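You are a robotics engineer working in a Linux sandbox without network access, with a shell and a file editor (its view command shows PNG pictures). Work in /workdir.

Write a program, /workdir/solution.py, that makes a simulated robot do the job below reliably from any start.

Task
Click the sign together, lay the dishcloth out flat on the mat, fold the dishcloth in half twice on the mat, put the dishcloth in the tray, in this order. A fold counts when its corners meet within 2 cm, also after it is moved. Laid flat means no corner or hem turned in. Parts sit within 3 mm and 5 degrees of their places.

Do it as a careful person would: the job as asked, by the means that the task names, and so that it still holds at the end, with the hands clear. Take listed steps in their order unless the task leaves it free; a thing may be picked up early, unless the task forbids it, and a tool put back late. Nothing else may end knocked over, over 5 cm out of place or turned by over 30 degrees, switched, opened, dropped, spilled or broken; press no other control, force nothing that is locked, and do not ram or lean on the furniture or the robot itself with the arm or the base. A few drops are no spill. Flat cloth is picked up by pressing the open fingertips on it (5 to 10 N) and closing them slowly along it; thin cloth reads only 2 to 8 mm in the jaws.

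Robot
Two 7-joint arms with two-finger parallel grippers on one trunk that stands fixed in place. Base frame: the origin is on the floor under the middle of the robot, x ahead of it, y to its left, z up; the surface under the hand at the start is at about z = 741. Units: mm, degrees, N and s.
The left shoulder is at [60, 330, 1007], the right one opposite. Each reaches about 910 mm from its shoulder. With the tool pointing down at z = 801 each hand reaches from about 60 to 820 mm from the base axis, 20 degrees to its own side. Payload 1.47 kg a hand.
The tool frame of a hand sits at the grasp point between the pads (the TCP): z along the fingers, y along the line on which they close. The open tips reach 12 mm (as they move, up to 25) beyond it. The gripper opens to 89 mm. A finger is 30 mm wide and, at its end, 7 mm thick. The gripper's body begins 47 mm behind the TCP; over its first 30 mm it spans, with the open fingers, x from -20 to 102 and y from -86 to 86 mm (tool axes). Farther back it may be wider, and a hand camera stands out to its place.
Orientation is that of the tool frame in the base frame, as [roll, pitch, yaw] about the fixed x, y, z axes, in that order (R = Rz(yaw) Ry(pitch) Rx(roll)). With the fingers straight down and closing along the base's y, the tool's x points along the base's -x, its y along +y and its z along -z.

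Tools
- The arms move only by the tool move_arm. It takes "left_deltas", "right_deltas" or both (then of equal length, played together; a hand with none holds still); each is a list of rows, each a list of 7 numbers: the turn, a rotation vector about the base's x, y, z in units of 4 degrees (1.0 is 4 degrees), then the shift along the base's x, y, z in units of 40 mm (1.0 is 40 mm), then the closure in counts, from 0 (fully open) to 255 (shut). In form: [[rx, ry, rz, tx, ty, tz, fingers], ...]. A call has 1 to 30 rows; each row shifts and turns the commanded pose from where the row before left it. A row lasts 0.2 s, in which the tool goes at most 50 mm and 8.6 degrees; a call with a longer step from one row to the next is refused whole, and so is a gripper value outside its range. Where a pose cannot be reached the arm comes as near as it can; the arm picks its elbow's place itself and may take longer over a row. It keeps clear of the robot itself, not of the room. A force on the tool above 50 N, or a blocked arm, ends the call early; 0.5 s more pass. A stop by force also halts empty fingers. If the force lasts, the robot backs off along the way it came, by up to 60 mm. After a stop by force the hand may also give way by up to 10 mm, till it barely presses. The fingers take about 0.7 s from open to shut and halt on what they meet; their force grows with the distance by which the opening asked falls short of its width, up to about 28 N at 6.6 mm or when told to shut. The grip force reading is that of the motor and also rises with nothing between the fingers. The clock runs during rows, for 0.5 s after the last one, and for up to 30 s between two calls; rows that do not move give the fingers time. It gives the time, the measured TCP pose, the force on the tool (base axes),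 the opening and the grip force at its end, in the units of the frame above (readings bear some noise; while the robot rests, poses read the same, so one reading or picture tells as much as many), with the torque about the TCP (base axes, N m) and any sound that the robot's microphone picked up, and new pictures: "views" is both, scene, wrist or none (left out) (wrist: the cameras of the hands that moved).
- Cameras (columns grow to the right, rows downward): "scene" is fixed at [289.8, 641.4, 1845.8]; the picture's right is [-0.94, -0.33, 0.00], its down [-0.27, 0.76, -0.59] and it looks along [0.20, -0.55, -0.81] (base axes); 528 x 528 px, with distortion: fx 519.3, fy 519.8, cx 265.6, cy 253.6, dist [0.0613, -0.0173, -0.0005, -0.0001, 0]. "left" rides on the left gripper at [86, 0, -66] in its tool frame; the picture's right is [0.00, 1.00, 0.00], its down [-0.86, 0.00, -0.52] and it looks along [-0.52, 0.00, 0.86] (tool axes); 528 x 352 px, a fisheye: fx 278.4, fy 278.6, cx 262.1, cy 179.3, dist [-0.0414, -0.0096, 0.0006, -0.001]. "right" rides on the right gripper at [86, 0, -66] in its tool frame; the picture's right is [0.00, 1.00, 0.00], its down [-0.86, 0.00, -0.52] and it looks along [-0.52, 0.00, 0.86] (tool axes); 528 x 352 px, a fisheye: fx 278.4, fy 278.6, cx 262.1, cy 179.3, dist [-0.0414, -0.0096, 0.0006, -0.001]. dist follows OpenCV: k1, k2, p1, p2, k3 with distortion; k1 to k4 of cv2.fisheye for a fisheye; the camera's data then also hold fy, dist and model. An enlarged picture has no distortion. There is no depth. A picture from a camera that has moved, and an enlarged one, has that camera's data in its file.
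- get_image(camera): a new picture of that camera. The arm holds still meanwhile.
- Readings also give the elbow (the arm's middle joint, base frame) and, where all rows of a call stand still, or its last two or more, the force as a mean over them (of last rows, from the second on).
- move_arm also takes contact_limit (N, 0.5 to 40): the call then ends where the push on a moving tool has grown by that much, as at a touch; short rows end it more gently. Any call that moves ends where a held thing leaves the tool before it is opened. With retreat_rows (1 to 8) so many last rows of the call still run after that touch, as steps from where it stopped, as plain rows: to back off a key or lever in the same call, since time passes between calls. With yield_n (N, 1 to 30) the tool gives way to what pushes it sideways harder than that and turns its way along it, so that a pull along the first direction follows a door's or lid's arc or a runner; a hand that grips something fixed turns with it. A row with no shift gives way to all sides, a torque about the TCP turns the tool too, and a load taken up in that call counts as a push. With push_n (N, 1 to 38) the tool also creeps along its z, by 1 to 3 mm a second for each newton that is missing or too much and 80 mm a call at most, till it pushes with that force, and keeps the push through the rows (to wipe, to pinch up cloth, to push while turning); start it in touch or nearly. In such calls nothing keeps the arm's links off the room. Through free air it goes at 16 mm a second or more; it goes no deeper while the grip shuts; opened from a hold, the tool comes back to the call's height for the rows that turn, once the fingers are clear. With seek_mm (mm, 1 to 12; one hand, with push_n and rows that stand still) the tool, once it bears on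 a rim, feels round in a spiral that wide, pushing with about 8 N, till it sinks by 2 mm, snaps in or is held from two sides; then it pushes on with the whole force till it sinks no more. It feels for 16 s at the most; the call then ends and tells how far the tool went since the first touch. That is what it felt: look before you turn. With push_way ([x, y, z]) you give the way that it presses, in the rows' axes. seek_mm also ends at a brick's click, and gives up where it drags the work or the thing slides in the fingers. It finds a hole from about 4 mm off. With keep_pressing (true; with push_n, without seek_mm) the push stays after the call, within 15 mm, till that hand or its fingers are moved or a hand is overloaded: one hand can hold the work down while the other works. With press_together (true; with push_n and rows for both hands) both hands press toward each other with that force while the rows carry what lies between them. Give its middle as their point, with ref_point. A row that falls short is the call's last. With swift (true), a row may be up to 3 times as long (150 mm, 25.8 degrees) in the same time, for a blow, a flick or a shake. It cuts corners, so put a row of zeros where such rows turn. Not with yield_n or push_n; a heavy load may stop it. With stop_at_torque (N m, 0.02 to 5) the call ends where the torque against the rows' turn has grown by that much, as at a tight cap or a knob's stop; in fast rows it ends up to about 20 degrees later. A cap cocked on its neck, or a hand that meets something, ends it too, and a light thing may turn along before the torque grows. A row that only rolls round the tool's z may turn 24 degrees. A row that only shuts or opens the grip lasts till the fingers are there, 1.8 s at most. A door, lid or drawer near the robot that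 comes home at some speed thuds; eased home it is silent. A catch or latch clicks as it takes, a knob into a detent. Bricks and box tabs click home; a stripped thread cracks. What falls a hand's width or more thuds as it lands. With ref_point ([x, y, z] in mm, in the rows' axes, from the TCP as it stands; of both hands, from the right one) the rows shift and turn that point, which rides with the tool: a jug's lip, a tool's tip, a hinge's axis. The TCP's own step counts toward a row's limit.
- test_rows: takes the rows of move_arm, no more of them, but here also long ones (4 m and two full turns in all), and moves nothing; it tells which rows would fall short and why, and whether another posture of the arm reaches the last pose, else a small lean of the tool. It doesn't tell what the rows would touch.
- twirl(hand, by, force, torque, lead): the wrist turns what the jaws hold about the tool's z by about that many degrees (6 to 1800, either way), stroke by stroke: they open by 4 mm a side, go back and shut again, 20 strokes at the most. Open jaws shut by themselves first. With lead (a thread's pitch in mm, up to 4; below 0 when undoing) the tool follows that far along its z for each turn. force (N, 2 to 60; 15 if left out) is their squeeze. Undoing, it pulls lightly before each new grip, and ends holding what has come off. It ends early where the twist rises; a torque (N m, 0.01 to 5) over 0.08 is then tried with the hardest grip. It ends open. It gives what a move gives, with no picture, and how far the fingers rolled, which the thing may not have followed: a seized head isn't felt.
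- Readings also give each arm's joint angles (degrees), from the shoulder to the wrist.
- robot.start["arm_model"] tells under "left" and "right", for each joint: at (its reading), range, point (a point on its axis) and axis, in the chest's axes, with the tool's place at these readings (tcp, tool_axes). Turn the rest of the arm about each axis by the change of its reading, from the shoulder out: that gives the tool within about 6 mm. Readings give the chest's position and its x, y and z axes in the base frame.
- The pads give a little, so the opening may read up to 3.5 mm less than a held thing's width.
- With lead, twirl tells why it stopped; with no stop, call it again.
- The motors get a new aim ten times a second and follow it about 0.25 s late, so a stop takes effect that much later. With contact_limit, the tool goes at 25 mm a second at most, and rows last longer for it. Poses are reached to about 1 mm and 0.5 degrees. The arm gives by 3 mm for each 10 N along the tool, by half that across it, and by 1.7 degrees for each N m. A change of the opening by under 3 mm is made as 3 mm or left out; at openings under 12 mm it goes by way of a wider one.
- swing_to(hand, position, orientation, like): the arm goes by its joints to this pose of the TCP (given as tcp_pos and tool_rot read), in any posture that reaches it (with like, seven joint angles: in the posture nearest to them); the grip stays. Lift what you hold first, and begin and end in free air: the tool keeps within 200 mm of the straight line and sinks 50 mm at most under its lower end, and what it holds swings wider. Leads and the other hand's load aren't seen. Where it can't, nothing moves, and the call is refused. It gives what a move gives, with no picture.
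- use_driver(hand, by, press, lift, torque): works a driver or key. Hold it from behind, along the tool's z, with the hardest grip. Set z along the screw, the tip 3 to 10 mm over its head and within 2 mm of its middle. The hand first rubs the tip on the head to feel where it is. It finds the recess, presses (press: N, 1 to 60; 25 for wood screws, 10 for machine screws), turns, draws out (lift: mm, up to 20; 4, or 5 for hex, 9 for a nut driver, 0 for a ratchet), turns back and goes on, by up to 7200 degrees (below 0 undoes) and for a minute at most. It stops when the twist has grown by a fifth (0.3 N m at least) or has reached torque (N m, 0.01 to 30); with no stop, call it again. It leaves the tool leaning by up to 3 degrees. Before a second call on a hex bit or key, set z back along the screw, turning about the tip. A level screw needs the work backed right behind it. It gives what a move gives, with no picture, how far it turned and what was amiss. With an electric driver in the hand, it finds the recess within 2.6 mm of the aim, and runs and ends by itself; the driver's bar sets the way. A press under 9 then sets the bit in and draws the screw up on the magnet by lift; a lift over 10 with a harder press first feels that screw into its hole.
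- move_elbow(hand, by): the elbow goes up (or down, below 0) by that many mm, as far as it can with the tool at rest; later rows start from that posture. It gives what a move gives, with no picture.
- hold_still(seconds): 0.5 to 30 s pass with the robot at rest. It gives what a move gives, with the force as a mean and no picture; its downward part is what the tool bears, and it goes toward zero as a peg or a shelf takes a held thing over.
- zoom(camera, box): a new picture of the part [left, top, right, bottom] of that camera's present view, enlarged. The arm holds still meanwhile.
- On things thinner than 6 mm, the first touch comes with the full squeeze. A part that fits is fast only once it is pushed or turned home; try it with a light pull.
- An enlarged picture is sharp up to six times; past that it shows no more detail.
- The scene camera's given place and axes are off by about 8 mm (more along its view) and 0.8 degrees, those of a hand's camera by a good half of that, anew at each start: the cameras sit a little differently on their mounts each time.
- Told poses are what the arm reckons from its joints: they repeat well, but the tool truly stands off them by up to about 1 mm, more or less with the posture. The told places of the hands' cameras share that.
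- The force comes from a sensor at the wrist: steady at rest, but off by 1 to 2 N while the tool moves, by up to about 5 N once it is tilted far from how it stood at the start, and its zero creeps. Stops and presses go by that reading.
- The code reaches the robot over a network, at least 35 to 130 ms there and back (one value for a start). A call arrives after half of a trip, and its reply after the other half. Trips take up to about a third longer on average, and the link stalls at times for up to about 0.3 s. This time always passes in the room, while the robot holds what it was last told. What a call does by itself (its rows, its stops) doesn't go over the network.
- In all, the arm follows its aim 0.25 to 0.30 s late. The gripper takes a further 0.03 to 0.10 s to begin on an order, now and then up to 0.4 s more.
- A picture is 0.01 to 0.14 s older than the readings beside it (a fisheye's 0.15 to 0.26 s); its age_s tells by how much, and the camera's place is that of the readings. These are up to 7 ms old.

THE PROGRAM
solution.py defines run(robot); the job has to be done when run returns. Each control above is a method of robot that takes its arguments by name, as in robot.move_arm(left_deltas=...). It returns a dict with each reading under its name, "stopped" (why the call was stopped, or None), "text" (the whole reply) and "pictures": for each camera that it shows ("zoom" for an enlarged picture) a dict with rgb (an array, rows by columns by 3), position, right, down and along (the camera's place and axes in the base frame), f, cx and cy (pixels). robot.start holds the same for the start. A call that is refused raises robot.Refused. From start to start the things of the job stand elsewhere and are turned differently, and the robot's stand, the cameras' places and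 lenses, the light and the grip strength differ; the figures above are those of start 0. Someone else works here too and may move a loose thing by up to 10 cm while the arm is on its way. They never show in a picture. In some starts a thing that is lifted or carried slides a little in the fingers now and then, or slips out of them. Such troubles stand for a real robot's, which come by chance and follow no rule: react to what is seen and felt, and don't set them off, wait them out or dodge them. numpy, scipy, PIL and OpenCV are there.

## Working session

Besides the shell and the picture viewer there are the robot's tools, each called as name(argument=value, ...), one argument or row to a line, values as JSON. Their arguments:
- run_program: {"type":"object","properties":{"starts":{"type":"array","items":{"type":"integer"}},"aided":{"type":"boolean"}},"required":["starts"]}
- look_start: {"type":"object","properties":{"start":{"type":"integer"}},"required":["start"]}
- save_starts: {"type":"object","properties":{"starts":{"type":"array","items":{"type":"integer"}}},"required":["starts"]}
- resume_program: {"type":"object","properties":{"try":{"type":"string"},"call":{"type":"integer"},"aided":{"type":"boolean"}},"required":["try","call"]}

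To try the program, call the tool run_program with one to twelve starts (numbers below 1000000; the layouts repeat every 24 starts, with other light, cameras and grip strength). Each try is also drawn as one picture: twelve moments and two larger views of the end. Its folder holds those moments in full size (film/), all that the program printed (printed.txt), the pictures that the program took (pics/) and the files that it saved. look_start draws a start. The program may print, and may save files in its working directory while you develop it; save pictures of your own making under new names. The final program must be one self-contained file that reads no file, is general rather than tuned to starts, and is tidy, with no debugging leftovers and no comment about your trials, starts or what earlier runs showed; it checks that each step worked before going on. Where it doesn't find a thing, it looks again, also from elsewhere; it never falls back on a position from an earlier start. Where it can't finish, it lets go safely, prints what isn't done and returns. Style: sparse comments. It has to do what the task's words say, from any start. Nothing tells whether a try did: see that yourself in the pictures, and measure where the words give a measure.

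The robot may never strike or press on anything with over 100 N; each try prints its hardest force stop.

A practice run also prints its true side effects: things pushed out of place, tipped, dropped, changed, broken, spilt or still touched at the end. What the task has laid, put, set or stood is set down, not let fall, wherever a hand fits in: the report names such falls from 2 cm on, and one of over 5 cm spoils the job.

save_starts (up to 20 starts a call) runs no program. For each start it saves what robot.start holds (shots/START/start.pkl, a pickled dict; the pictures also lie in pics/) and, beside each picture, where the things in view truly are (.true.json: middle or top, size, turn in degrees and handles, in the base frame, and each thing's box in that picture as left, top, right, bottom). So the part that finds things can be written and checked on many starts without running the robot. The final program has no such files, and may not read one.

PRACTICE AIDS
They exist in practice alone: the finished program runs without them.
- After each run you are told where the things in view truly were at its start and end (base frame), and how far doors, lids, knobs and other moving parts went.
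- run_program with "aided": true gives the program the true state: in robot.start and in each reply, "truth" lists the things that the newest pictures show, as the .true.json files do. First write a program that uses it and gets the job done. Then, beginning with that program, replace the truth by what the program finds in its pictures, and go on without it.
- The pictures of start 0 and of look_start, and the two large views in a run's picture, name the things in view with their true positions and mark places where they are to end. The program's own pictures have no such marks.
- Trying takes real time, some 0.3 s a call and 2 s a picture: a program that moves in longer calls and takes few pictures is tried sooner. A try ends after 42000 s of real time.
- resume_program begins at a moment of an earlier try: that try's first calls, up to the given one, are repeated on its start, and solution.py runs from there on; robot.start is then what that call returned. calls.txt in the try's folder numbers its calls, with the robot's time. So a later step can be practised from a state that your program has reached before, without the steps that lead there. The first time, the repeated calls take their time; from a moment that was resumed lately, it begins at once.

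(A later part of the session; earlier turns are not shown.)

```bash
cd /workdir; for d in runs/127_start*; do echo "== $d $(grep CFG $d/printed.txt)"; grep -E "strip|top|down|open \[|brushed|quarter \[" $d/log.txt; done
```

```text
== runs/127_start72 CFG fx=0,fy=10,pat=(50,)
#12 open [[-174,560,0],[-217,297,-67],[102,150,1],[201,413,0]]
#33 open [[128,-203,1],[-154,-201,1],[-143,199,1],[135,195,1]]
#61 strip [[51,208,1],[51,213,2],[48,-187,3],[44,-195,2]]
#61 strip m0.93 a0.99 yaw 90 B-T left,right [0,-5] [4,-8]
#72 top [[0,-5,-1],[12,-226,137],[11,-220,130]] y208
#74 down [[0,-5,-2],[1,-74,12],[2,-72,7]] y206
#76 open [[0,-4,-2],[-4,-1,3],[-2,-10,16]] y205
#79 brushed [[0,-5,-2],[-5,-2,0],[1,5,10]] y207
#99 quarter [[51,203,1],[51,208,3],[56,206,3],[50,213,11]]
== runs/127_start73 CFG fx=0,fy=30,d1=26,pat=(50,0)
#12 open [[-216,494,-5],[-219,212,-3],[182,202,0],[186,477,0]]
#32 open [[136,-197,1],[-145,-194,1],[-131,208,1],[147,203,1]]
#58 strip [[56,225,1],[55,233,2],[44,-169,3],[40,-176,2]]
#58 strip m0.94 a0.99 yaw 88 B-T left,right [-1,-8] [4,-7]
#71 top [[0,-8,-1],[11,-225,137],[16,-224,129]] y226
#73 down [[-1,-8,0],[-11,-73,10],[-4,-78,6]] y225
#75 open [[-1,-8,-1],[-4,-6,3],[-1,-11,13]] y225
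#78 brushed [[-1,-7,-1],[-5,-6,2],[-3,-6,5]] y229
#101 quarter [[52,220,1],[51,228,2],[57,221,4],[55,221,6]]
== runs/127_start74 CFG fx=0,fy=75,zb=5
#12 open [[-219,497,-30],[-216,219,-51],[142,190,1],[163,461,0]]
#33 open [[133,-186,1],[-147,-189,1],[-146,212,1],[131,214,1]]
#63 strip [[49,272,0],[47,277,1],[51,-124,3],[47,-130,2]]
#63 strip m0.93 a0.97 yaw 90 B-T left,right [-2,-5] [4,-6]
#75 top [[-1,-5,-1],[10,-228,136],[10,-226,131]] y271
#77 down [[-2,-5,-1],[-7,-74,12],[-6,-73,7]] y268
#79 open [[-2,-5,-1],[-8,-3,0],[-6,-9,17]] y269
#93 quarter [[43,271,0],[41,276,1],[51,273,2],[46,277,12]]
== runs/127_start75 CFG fy=45,a=82
#12 open [[-222,491,-39],[-223,210,-16],[174,233,0],[153,514,0]]
#33 open [[129,-188,1],[-152,-185,1],[-142,217,1],[136,213,1]]
#64 strip [[82,242,0],[82,246,1],[77,-155,3],[72,-161,2]]
#64 strip m0.93 a0.98 yaw 88 B-T left,right [0,-4] [5,-6]
#78 top [[-1,-5,-1],[9,-224,152],[7,-215,136]] y244
#80 down [[0,-5,-1],[-1,-75,24],[-2,-66,12]] y241
#82 open [[0,-5,-2],[-3,-6,2],[-1,-23,20]] y241
#95 quarter [[81,236,0],[81,242,2],[85,235,4],[82,225,18]]
== runs/127_start76 CFG fx=30,fy=10,d1=26
#12 open [[-189,620,0],[-215,352,-70],[109,225,1],[193,493,0]]
#33 open [[119,-207,1],[-161,-172,1],[-138,196,1],[141,187,1]]
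#55 open [[-139,-198,1],[-139,196,1],[140,196,1],[139,-197,1]]
#85 strip [[80,212,1],[78,213,2],[82,-185,3],[78,-191,3]]
#85 strip m0.93 a0.99 yaw 90 B-T left,right [-2,-1] [4,-6]
#99 top [[-2,-1,-1],[4,-227,141],[8,-224,131]] y210
#101 down [[-2,-1,-1],[-7,-74,14],[-3,-75,5]] y207
#103 open [[-2,-1,-1],[-2,-4,2],[2,-9,14]] y207
#118 quarter [[80,208,1],[78,209,2],[81,205,3],[75,211,12]]
== runs/127_start77 CFG fx=30,fy=10,way=1,psi=16
#12 open [[-219,454,-66],[-213,180,-3],[182,261,0],[121,536,0]]
#33 open [[133,-204,1],[-148,-204,1],[-144,198,1],[136,199,1]]
#58 strip [[-16,205,1],[-20,209,3],[-22,-194,2],[-23,-192,1]]
#58 strip m0.94 a0.99 yaw 90 B-T left,right [4,-4] [-1,2]
#68 top [[4,-2,-2],[-1,-221,145],[1,-224,139]] y204
#70 down [[4,-2,-2],[-3,-76,15],[2,-81,10]] y207
#72 open [[4,-2,-2],[-4,-68,18],[3,-84,9]] y207
#86 quarter [[-15,205,1],[-19,207,3],[-17,225,9],[-5,209,17]]
== runs/127_start78 CFG fx=30,fy=10,a=94,d1=24
#12 open [[-199,499,0],[-227,221,-32],[153,151,1],[198,429,0]]
#34 open [[130,-205,1],[-151,-200,1],[-140,201,1],[140,197,1]]
#60 strip [[84,206,1],[83,212,2],[76,-190,3],[71,-197,2]]
#60 strip m0.95 a1.00 yaw 88 B-T left,right [-1,-6] [5,-7]
#74 top [[-1,-6,-1],[6,-205,139],[7,-200,129]] y202
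#76 down [[-1,-6,-1],[2,-56,15],[2,-50,7]] y197
#78 open [[-1,-6,-1],[-1,-5,8],[2,-21,21]] y199
#90 quarter [[85,215,1],[83,221,2],[85,217,10],[82,210,21]]
== runs/127_start79 CFG fy=45,way=1,psi=16,d1=24
#12 open [[-178,590,0],[-217,324,-62],[112,189,1],[202,455,0]]
#33 open [[136,-196,1],[-145,-197,1],[-143,203,1],[135,203,1]]
#60 strip [[-17,235,1],[-20,245,3],[-23,-158,2],[-22,-156,1]]
#60 strip m0.94 a0.98 yaw 90 B-T left,right [3,-10] [1,2]
#78 top [[4,-7,-2],[0,-217,138],[2,-219,133]] y237
#80 down [[4,-8,-2],[-2,-79,14],[-2,-77,7]] y242
#82 open [[4,-7,-2],[-4,-70,23],[-3,-74,20]] y244
#94 quarter [[-16,276,0],[-20,283,2],[-20,298,7],[-7,286,15]]
== runs/127_start80 CFG fx=30,fy=10,zb=12
#12 open [[-167,524,0],[-218,263,-64],[105,119,1],[193,345,0]]
#34 open [[134,-198,1],[-147,-200,1],[-141,195,1],[127,201,1]]
#55 open [[-144,-204,1],[-141,194,1],[137,196,1],[137,-201,1]]
#84 strip [[79,208,1],[80,212,3],[80,-188,3],[76,-194,2]]
#84 strip m0.93 a0.99 yaw 90 B-T left,right [1,-4] [4,-6]
#98 top [[1,-4,-2],[6,-216,135],[10,-214,126]] y203
#100 down [[1,-4,-2],[-6,-62,17],[-2,-60,5]] y200
#102 open [[2,-5,-2],[-6,5,1],[-1,-1,16]] y201
#114 quarter [[80,199,1],[81,204,2],[89,210,4],[79,220,10]]
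== runs/127_start82 CFG fx=0,fy=10,d=40,d1=24
#12 open [[-223,479,-43],[-216,201,-5],[183,246,0],[147,525,0]]
#32 open [[131,-205,1],[-149,-201,1],[-140,201,1],[138,197,1]]
#60 strip [[51,207,1],[51,211,2],[47,-190,3],[44,-196,2]]
#60 strip m0.95 a1.00 yaw 90 B-T left,right [0,-4] [3,-6]
#72 top [[0,-4,-1],[11,-226,140],[10,-219,132]] y206
#74 down [[0,-4,-1],[0,-74,16],[0,-69,9]] y205
#76 open [[0,-4,-2],[-3,-1,4],[-2,-11,16]] y205
#90 quarter [[50,202,1],[50,206,3],[55,205,3],[50,212,12]]
== runs/127_start83 CFG fx=30,fy=20,d=50,d1=18
#12 open [[-207,599,-1],[-215,327,-68],[116,224,1],[183,497,0]]
#34 open [[137,-203,1],[-145,-205,1],[-141,194,1],[140,191,1]]
#62 strip [[80,219,1],[80,221,3],[80,-177,3],[76,-184,2]]
#62 strip m0.93 a0.98 yaw 90 B-T left,right [0,-2] [4,-7]
#76 top [[-1,-2,-2],[24,-213,120],[5,-204,135]] y211
#78 down [[0,-2,-2],[24,-75,10],[3,-69,14]] y211
#80 open [[0,-2,-2],[3,21,5],[-5,-14,17]] y211
#92 quarter [[78,216,1],[78,218,3],[79,239,0],[80,228,13]]
```

```bash
cd /workdir && cat src/e_chart.py; cat tmp/t_fA.py
```

```text
# ---------------------------------------------------------------- finding things

# Ranges of log R/G, log B/G and log G, each less the table's own.
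SHADES = {
    "table": ((-0.09, 0.06), (-0.10, 0.20), (-1.2, 0.5)),
    "mat": ((0.04, 0.135), (-0.32, -0.19), (-0.3, 0.55)),
    "tray": ((-0.12, 0.055), (-0.45, -0.17), (0.2, 2)),
    "paper": ((0.11, 0.25), (-0.30, -0.12), (0.05, 2)),
    "black": ((0.08, 0.26), (-0.25, -0.09), (-1.5, -0.1)),
    "steel": ((0.09, 0.24), (-0.225, -0.08), (0.0, 2)),
    "red": ((0.62, 3), (-0.45, 0.05), (-1.5, 0.3)),
    "yellow": ((0.1, 0.55), (-3, -0.58), (-1, 2)),
    "brown": ((0.27, 0.62), (-0.95, -0.37), (-0.9, 0.6)),
    "cloth": ((0.145, 3), (-0.37, -0.19), (-1.3, 2)),
}
CELL = 2.0
KIT = ((Foot, 1), (Card, 1), (Clip, 1), (Frame, 1), (Post, 2))
OUTLOOKS = {"left": ((430, 400), (640, 420), (640, 140)), "right": ((640, -60), (640, -350), (440, -130))}


def shades(view):
    """The picture's colours less those of the table, which is the bluest large thing in it."""
    r, g, b = np.log(cv2.GaussianBlur(view.rgb, (0, 0), 0.9) + 4).transpose(2, 0, 1)
    colours = np.stack([r - g, b - g, g], -1)
    lit = colours[g > np.percentile(g, 90) - 1.3]
    blueness = lit[:, 1] - lit[:, 0]
    mode = np.percentile(blueness, 96)
    for _ in range(3):
        mode = np.median(blueness[np.abs(blueness - mode) < 0.08])
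    return colours - np.median(lit[np.abs(blueness - mode) < 0.08], 0)


def grown(mask, mm):
    """The mask grown by so many millimetres, or shrunk if below zero."""
    if mm < 0:
        return ~grown(~mask, -mm)
    return cv2.distanceTransform(np.uint8(~mask), cv2.DIST_L2, 5) <= mm / CELL


def largest(mask):
    _, labels, stats, _ = cv2.connectedComponentsWithStats(np.uint8(mask))
    return labels == 1 + stats[1:, 4].argmax() if len(stats) > 1 else mask


def footprint(pieces, half):
    mask = np.zeros((2 * half + 1, 2 * half + 1), np.uint8)
    for piece in pieces:
        cv2.fillConvexPoly(mask, cv2.convexHull(np.int32((piece[:, 1::-1] / CELL + half) * 16)), 1, shift=4)
    return mask > 0


def share(layer, mask):
    """The mean of a layer under a mask, for each place of the mask."""
    return cv2.filter2D(layer, -1, np.float32(mask) / mask.sum(), borderType=cv2.BORDER_CONSTANT)


class Chart:
    """The table seen from above, put together from wide pictures."""

    def __init__(self, views, low=(130, -720), high=(1030, 800)):
        self.views = views
        self.grid = np.stack(np.meshgrid(*(np.arange(a, a + (b - a) // (4 * CELL) * 4 * CELL - 1, CELL) for a, b in zip(low[:2], high[:2])), indexing="ij"), -1)
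        self.colours = [shades(view) for view in views]
        self.free = [~own_hand(view, 5 if view.mount.any() else 16) & (colours[..., 2] > -1.7)
                     for view, colours in zip(views, self.colours)]

    def cover(self, pieces, margin=5):
        """Leaves out whatever these pieces account for."""
        self.free = [free & ~stencil(view, pieces, margin) for view, free in zip(self.views, self.free)]

    def layer(self, shade, z):
        """For each cell at this height, how far the pictures show this shade there; steep views count most."""
        coarse = cv2.resize(self.grid, None, fx=0.25, fy=0.25)
        points = np.dstack([coarse, np.full(coarse.shape[:2], z)])
        low, high = np.transpose(SHADES[shade])
        shown, seen = 0, 0.02
        for view, colours, free in zip(self.views, self.colours, self.free):
            pixels, weight = (cv2.resize(np.float32(values), self.grid.shape[1::-1])
                              for values in (view.project(points), unit(view.origin - points)[..., 2] ** 6))
            match = ((colours > low) & (colours < high)).all(-1) & free
            both = cv2.remap(np.float32(np.dstack([match, free])), pixels, None, cv2.INTER_LINEAR)
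            shown, seen = shown + both[..., 0] * weight, seen + both[..., 1] * weight
        return shown / seen

    def best(self, score, yaws):
        """The best value, place and yaw of a map that is made for each yaw."""
        found = []
        for yaw in yaws:
            values = score(turn(Z, yaw))
            cell = np.unravel_index(values.argmax(), values.shape)
            found.append((values[cell], at(self.grid[cell], TABLE), yaw))
        return max(found, key=lambda way: way[0])

    def slab(self, evidence, size, yaws):
        piece = block((-size[0] / 2, size[0] / 2), (-size[1] / 2, size[1] / 2), (0,))

        def score(R):
            return share(evidence, footprint([piece @ R.T], int(norm(piece[0]) / CELL) + 2))

        return self.best(score, self.best(score, yaws)[2] + np.arange(-2, 2.1, 0.5))

    def find(self, kind, allowed):
        found = [(self.spot(kind, R, allowed), handicap) for R, handicap in kind.lies]
        return max(found, key=lambda way: way[0][0] - way[1])[0]

    def spot(self, kind, R, allowed):
        """Score and pose of the likeliest part of this kind that lies in orientation R, at any yaw."""
        model = kind(Z * 0, R)
        pieces = placed(model.solid, -model.centre, R)
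        floor, top = np.vstack(pieces)[:, 2].min(), np.vstack(pieces)[:, 2].max()
        cuts = [(self.layer(kind.shade, round(TABLE + kind.raised + (top - floor) * level)),
                 [piece * kind.core for piece in pieces if piece[:, 2].min() <= floor + (top - floor) * level <= piece[:, 2].max()])
                for level in kind.levels]
        clutter = 0.5 * self.layer("cloth", 741) + self.layer("brown", 750) if kind is Post else 0

        def score(spin):
            masks = [footprint(placed(cut, 0, spin), 44) for _, cut in cuts]
            around = grown(masks[0], 20) & ~grown(masks[0], 10)
            inside = np.mean([share(layer, mask) for (layer, _), mask in zip(cuts, masks)], 0)
            return (inside - share(0.7 * cuts[0][0] + clutter, around)) * allowed

        value, p, yaw = self.best(score, range(0, 360 if kind is Frame else 180, 10))
        return value, (p + Z * (kind.raised - floor) - turn(Z, yaw) @ model.centre, turn(Z, yaw) @ R)


def look_over(rig, shift=0):
    """Wide pictures of the whole table, each with the camera that took it."""
    views = {}
    for hand in rig.hands:
        hand.other.park()
        hand.grip(89)
        for place in OUTLOOKS[hand.side]:
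            place = at(place, TABLE) + shift * Y - abs(shift) * X
            R = tool(0 if place[0] > 560 else hand.outward(place), 31)
            hand.go(hand.eye.pose(place, R, 390), R)
            views[hand.eye.wide()] = hand.eye
    return views


def find_furniture(rig, chart):
    """Places the table's edges, the mat, the leaflet and the carton."""
    table, paper = chart.layer("table", 741), chart.layer("paper", 741)
    rig.low, rig.high = np.percentile(chart.grid[grown(grown(table > 0.5, -8), 8)], (0.05, 99.95), axis=0)
    sure, p, yaw = chart.slab(chart.layer("mat", 741) - table, (330, 460), range(-16, 17, 4))
    rig.mat = at(p, MAT), yaw

    def foot_line(R):
        bands = ([block((0, 24), (-210, 210), (0,))], [block((-20, 0), (-210, 210), (0,))],
                 [block((0, 24), (212 * s, 240 * s), (0,)) for s in (1, -1)])
        return sum(share(layer, footprint(placed(band, 0, R), 130)) for layer, band in zip((paper, table, table / 2), bands))

    upright, p, yaw = chart.best(foot_line, range(-40, 41, 2))
    if sure < 0.5 or upright < 1.5:
        raise Failed("the mat and the leaflet are not in sight")
    R = turn(Z, yaw)
    rig.fixtures = {"leaflet": [Box(p + R @ (96 + 46 * s, 0, 133), R @ turn(Y, -19 * s), (12, 424, 284)) for s in (1, -1)]}
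    brown = largest(grown(grown(chart.layer("brown", 810) > 0.5, -25), 25))
    if brown.any():
        middle, size, yaw = cv2.minAreaRect(np.float32(chart.grid[brown]))
        rig.fixtures["carton"] = [Box(at(middle, TABLE + 58), turn(Z, yaw), (*np.maximum(np.add(size, 30), 200), 116))]


def find_tray(rig, chart):
    evidence = chart.layer("tray", 803) - chart.layer("table", 803) - chart.layer("mat", 803)
    sure, p, yaw = chart.slab(evidence, (406, 274), range(-90, 90, 4))
    if sure < 0.35:
        raise Failed("the tray is not in sight")
    rig.fixtures["tray"] = [Box(p + Z * 32, turn(Z, yaw), (412, 280, 64))]


def mask_known(rig, chart, sought=None):
    """Covers all that is known in the pictures and returns the cells in which a part could be."""
    lettering = Box(rig.mat[0] - heading(rig.mat[1]) * 141, turn(Z, rig.mat[1]), (16, 120, 1))
    for view, free in zip(chart.views, chart.free):
        ground = view.onto(np.indices(view.size).T, TABLE)[..., :2]
        free &= ((ground > rig.low + 10) & (ground < rig.high - 10)).all(-1)
    for box in itertools.chain([lettering], *(boxes for name, boxes in rig.fixtures.items()
                                              if name != "block" or type(sought) is not Card)):
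        chart.cover([box.lattice()], 4)
    for part in rig.parts:
        if not part.stands_on(sought):
            chart.cover(part.pieces(), 2)
    allowed = ((chart.grid > rig.low + 25) & (chart.grid < rig.high - 25)).all(-1)
    return allowed & (rig.fixtures["leaflet"][0].distance(np.dstack([chart.grid, np.full(allowed.shape, TABLE)])) > 4)


def find_parts(rig, views):
    """Adds the parts that are not accounted for, leaving out places where a closer look has shown nothing."""
    chart = Chart(views, rig.low, rig.high)
    free = mask_known(rig, chart) * np.clip(1.25 - norm(chart.grid - rig.mat[0][:2]) / 1500, 0, 1)
    for kind, count in KIT:
        allowed = free.copy()
        for part in rig.doubted:
            allowed *= (norm(chart.grid - part.centre[:2]) > 30) | (type(part) is not kind)
        for _ in range(count - len(rig.all(kind))):
            sure, pose = chart.find(kind, allowed)
            if sure > 0.33:
                rig.parts.append(kind(*pose))
                chart.cover(rig.parts[-1].pieces(), 6)


def settle_on(rig, part, views, reach):
    """Fits a part that rests on the table; returns the share of its outline that the pictures confirm."""
    lean, rise = 3 if part.name == "card" else 0, 0.3 if views[0].mount.any() else 5
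    return measure(rig, part, views, (reach, reach, rise), (lean, 0, reach),
                   [r for r in (12, 8, 5, 3, 2, 1, 0.6) if r <= 1.5 * reach], turn(Z, bearing(part.R[:, 0])))


def recognise(rig, part, eye):
    """Searches for the part around its last place and measures it."""
    kind, before = type(part), part.pose
    chart = Chart([eye.wide()], part.centre - 170, part.centre + 170)
    nearness = np.clip(1.1 - norm(chart.grid - part.centre[:2]) / 400, 0, 1)
    sure, (p, R) = chart.find(kind, mask_known(rig, chart, part) * nearness)
    if sure < 0.25:
        return False
    sighting = kind(p, R @ turn(Z, 180) if kind is Foot and R[:, 0] @ part.R[:, 0] < 0 else R)
    view, fits = eye.zoom(sighting.centre, 170), []
    for guess in sighting.guesses():
        part.place(*guess)
        fits.append((settle_on(rig, part, [view], 6), part.pose))
    support, pose = max(fits, key=lambda way: way[0])
    part.confirmed = support > (0.8 if kind is Post and sighting.upright else 0.63)
    part.place(*(pose if part.confirmed else before))
    if part.confirmed and kind is Card:
        rig.fixtures["block"] = [Box(at(part.p, TABLE + 10), turn(Z, bearing(part.R[:, 0])), (76, 28, 20))]
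    return part.confirmed


def inspect(rig, part):
    """Looks at a part from close by, from several places if need be; tells whether it is there."""
    hands = sorted((hand for hand in rig.hands if not hand.held), key=lambda hand: norm(part.p - hand.chain.shoulder))
    tried = []
    for hand in hands:
        spots = hand.eye.vantages(part.centre, hand.outward(part.p) + np.arange(-70, 71, 35), (20, 35, 50), (250,), alone=True)

        def drawback(spot):
            ray = unit(part.centre - spot[0] - spot[1] @ hand.eye.place)
            return (spot[3] + 8 * (1 + ray[2]) + 12 * abs(abs(ray @ part.R[:, 1]) - part.facing)
                    + sum(max(0, 40 - norm(turn_between(R, spot[1]))) for R in tried) / 4)

        for _ in range(min(len(spots), 3 - len(tried))):
            spot = min(spots, key=drawback)
            tried.append(spot[1])
            hand.other.park()
            hand.grip(89)
            hand.go(*spot[:3])
            if recognise(rig, part, hand.eye):
                return True
    return False


def take_stock(rig, views, kinds):
    """Finds parts in the wide pictures and keeps those of these kinds only if a closer look bears them out."""
    for _ in range(4):
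        find_parts(rig, views)
        wrong = [part for kind in kinds for part in rig.all(kind) if not (part.host or part.confirmed or inspect(rig, part))]
        rig.doubted += wrong
        rig.parts = [part for part in rig.parts if part not in wrong]
        if not wrong:
            return


def survey(rig):
    """Charts the table and calibrates both cameras on the sign's foot."""
    views = {}
    for shift in (0, 60, -60):
        views.update(look_over(rig, shift))
        try:
            chart = Chart(list(views))
            find_furniture(rig, chart)
            find_tray(rig, chart)
            take_stock(rig, list(views), [Foot])
            for foot, hand in itertools.product(rig.all(Foot), rig.hands):
                if not hand.eye.calibrated:
                    calibrate(hand, foot)
        except Failed as why:
            print(f"Looking again: {why}.")
        if all(hand.eye.calibrated for hand in rig.hands):
            break
        rig.parts, rig.doubted = [], []
    else:
        raise Failed("the things on the table were not found")
    chart = Chart([view.mounted(eye.mount) for view, eye in views.items()])
    find_furniture(rig, chart)
    find_tray(rig, chart)
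    rig.parts = rig.all(Foot)
    take_stock(rig, chart.views, [kind for kind, _ in KIT])
exec(open('/workdir/tmp/lib.py').read())
class C(Cloth):
    def __init__(s,p,size,yaw): s.p=p; s.yaw=yaw; s.size=np.array(size,float); s.corners=np.array([s.point(k*s.size/2) for k in CORNERS])
    def edge(s,axis,sign,place,reach=0): return sign*s.size[axis]/2
class Stop(Exception): pass
def approach(pair,*a): print('|',[(float(s.cost.round(1)),int(bearing(s.track[0][1][:,0]))) for s in pair],end=''); raise Stop
def scoop(s,*a): print(' |',s.hand.side[0],s.cost.round(1),int(bearing(s.track[0][1][:,0])),end=''); raise Stop
dbg2=lambda *a:0
def layout(n):
    T={}
    for f in glob.glob('/workdir/shots/%d/pics/*.true.json'%n):
        j=json.load(open(f)); j=j if isinstance(j,list) else next(v for v in j.values() if isinstance(v,list))
        for t in j: T[t['name']]=t
    rig=restore(Fake(n),'/workdir/states/%d.pkl'%(72+n%12)); M=np.array(T['mat']['top']); d=M-rig.mat[0]
    if n>11:
        rig.mat=M,0.; rig.low,rig.high=rig.low+d[:2],rig.high+d[:2]; rig.fixtures.pop('carton',None)
        for k in ('leaflet','block'):
            for b in rig.fixtures.get(k,[]): b.centre+=d
        for q in rig.parts: q.place(q.p+d,q.R)
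        t=T['show tray']; rig.fixtures['tray']=[Box(at(t['top'],772),turn(Z,t['yaw']+90),(412,280,64))]
    rig.parts=rig.all(Foot); fake_sign(rig); return rig
if __name__=='__main__':
  import sys,time; CFG.update(eval('dict(%s)'%(sys.argv[1] if len(sys.argv)>1 else '')))
  for n in eval(sys.argv[2]) if len(sys.argv)>2 else range(24):
    rig=layout(n); M=rig.mat[0]; print(n,fmt(M[:2]),end=' '); t=time.time()
    P=M+(CFG['fx'],CFG['fy'],0); print('tray',fmt((rig.fixtures['tray'][0].centre-M)[:2]),end='')
    for f in (lambda:fold_lengthwise(rig,C(M,OPEN,90)),lambda:fold_across(rig,C(P,HALF,90),X*CFG['way']),lambda:put_away(rig,C(P+Y*100,QUARTER,90),-Y,30)):
        try: f()
        except Failed as e: print(' | FAIL',end='')
        except Stop: pass
    print()
```

```bash
cd /workdir && cat pk.sh; ls runs/127_start73/pics | head -40; rm -f tmp/a.png; ./pk.sh 3 1500 "-3:" "*_zoom.png" runs/127_start72 runs/127_start73 runs/127_start75
```

```text
#!/bin/bash
# pk.sh cols glob... : last matching picture(s) of each run
cd /workdir; rm -f tmp/a.png; python3 - "$@" <<'P'
import sys,glob,cv2,numpy as np
exec(open('tmp/lib.py').read().split('def save')[1].split('def closeups')[0].join(['def save','']))
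cols,W,sl,pat=int(sys.argv[1]),int(sys.argv[2]),sys.argv[3],sys.argv[4]; ims=[]
for d in sys.argv[5:]:
    for f in eval('sorted(glob.glob(d+"/pics/"+pat))[%s]'%sl):
        im=np.uint8(255*(cv2.imread(f)[...,::-1]/255)**.8).copy(); cv2.putText(im,d.split('start')[-1]+' '+f.split('/')[-1][:-4],(5,22),0,.7,(255,0,255),2); ims.append(im)
save('a.png',ims,cols,W)
P
000_left.json
000_left.png
000_right.json
000_right.png
000_scene.json
000_scene.png
006_left.json
006_left.png
013_right.json
013_right.png
014_scene.json
014_scene.png
033_left.json
033_left.png
039_right.json
039_right.png
040_scene.json
040_scene.png
067_left.json
067_left.png
074_right.json
074_right.png
075_scene.json
075_scene.png
089_scene.json
089_scene.png
091_scene.json
091_scene.png
093_scene.json
093_scene.png
095_scene.json
095_scene.png
098_scene.json
098_scene.png
117_left.json
117_left.png
123_right.json
123_right.png
124_scene.json
124_scene.png
```

View /workdir/tmp/a.png

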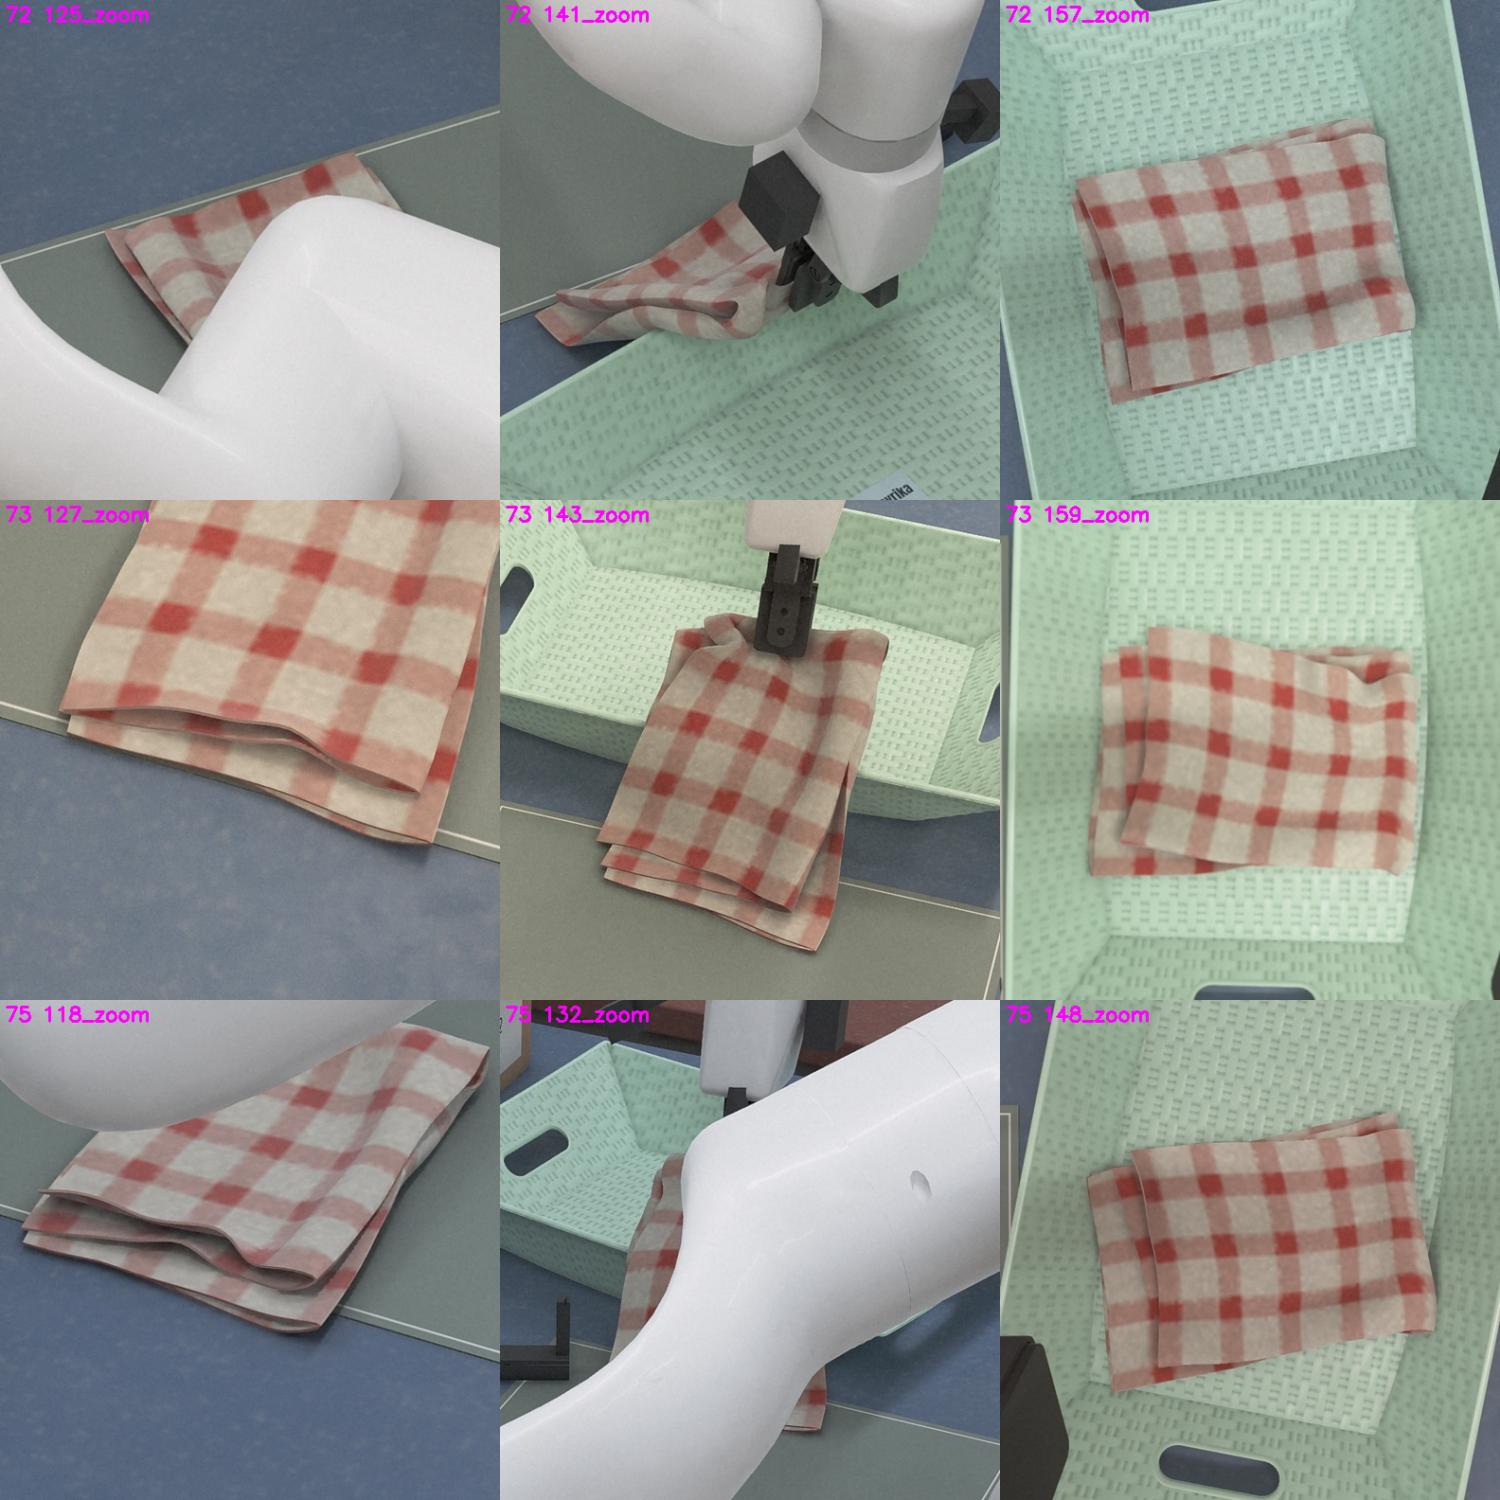

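```bash
cd /workdir && for d in runs/126_start*; do echo "== $d $(grep CFG $d/printed.txt)"; grep -E "scoop|quarter m|tray m|^#[0-9]+ (a|b|c) " $d/log.txt | cut -d' ' -f2- | tr '\n' ';' | sed 's/ yaw [0-9]*//g'; echo; done
```

```text
== runs/126_start72 CFG fx=0
scoop 8.5 7.1;quarter m0.97 a1.01 [[1,-6,-1],[7,-3,2],[16,5,14]] SPREAD 24;scoop 13.6 13.3;a 22.0;b 19.0 13.3;c 19.0;tray m0.93 a0.98 [[-3,-6,-9],[4,-2,0],[4,-7,8]] SPREAD 19;
== runs/126_start73 CFG fx=0,fy=30
scoop 6.5 5.9;quarter m0.95 a1.00 [[-1,-7,-1],[5,2,1],[9,1,12]] SPREAD 18;scoop 4.0 3.7;a 15.0;b 13.0 3.7;c 14.0;tray m0.90 a0.95 [[-3,-5,-8],[4,-2,-1],[5,-3,2]] SPREAD 13;
== runs/126_start74 CFG fx=0,fy=75
scoop 6.9 5.5;quarter m0.92 a0.96 [[-1,-6,-1],[3,0,2],[5,-5,18]] SPREAD 20;scoop 4.4 3.9;a 21.0;b 20.0 3.9;c 12.0;tray m0.90 a0.95 [[-3,-2,-5],[5,-1,-1],[1,-11,2]] SPREAD 12;
== runs/126_start75 CFG fy=45
scoop 7.6 5.9;quarter m0.95 a1.00 [[-1,-4,-1],[7,0,2],[15,10,9]] SPREAD 23;scoop 13.9 13.2;a 21.0;b 21.0 13.2;c 21.0;tray m0.89 a0.92 [[-1,-2,-6],[5,0,1],[11,2,11]] SPREAD 21;
== runs/126_start76 CFG fx=30
scoop 7.6 6.9;quarter m0.94 a0.99 [[-1,-1,-2],[4,1,1],[11,10,8]] SPREAD 19;scoop 7.3 4.3;a 13.0;b 11.0 4.3;c 12.0;tray m0.88 a0.92 [[-3,-1,-5],[-5,-7,-10],[-4,-3,-1]] SPREAD 13;
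== runs/126_start77 CFG fx=30
scoop 8.2 6.1;quarter m0.95 a0.98 [[0,-5,-1],[3,2,1],[7,0,11]] SPREAD 15;scoop 4.8 4.4;a 12.0;b 7.0 4.4;c 7.0;tray m0.90 a0.95 [[-2,-1,-5],[4,-2,-1],[-3,-5,-3]] SPREAD 7;
== runs/126_start78 CFG fx=30
scoop 6.4 5.6;quarter m0.95 a0.99 [[-2,-6,-1],[8,7,1],[11,7,12]] SPREAD 23;scoop 4.8 3.2;a 23.0;b 21.0 3.2;c 24.0;tray m0.92 a0.97 [[-4,-4,-7],[7,1,3],[-12,-9,-9]] SPREAD 24;
== runs/126_start79 CFG fy=45
scoop 6.3 6.0;quarter m0.91 a0.97 [[1,-2,-1],[5,7,0],[12,8,13]] SPREAD 20;scoop 3.9 3.6;a 14.0;b 13.0 3.6;c 10.0;tray m0.89 a0.94 [[-3,-2,-5],[3,2,3],[-3,-2,-1]] SPREAD 10;
== runs/126_start80 CFG fx=30
scoop 7.2 6.4;quarter m0.94 a0.98 [[2,-4,-2],[5,7,4],[10,5,12]] SPREAD 18;scoop 4.4 4.0;a 16.0;b 13.0 4.0;c 7.0;tray m0.89 a0.93 [[-1,0,-4],[5,-1,0],[3,-3,0]] SPREAD 7;
== runs/126_start82 CFG fx=0
scoop 11.1 10.8;quarter m0.95 a0.97 [[0,-4,-2],[2,14,-1],[10,10,15]] SPREAD 24;scoop 12.0 11.1;a 22.0;b 21.0 11.1;c 21.0;tray m0.90 a0.96 [[-2,-3,-6],[0,3,15],[-12,-4,-1]] SPREAD 22;
== runs/126_start83 CFG fx=30
scoop 6.8 5.3;quarter m0.94 a0.98 [[0,-1,-2],[4,21,-2],[9,13,16]] SPREAD 25;scoop 11.5 10.8;a 31.0;b 33.0 10.8;c 24.0;tray m0.89 a0.95 [[-3,-3,-6],[0,5,16],[-13,-12,6]] SPREAD 24;
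```

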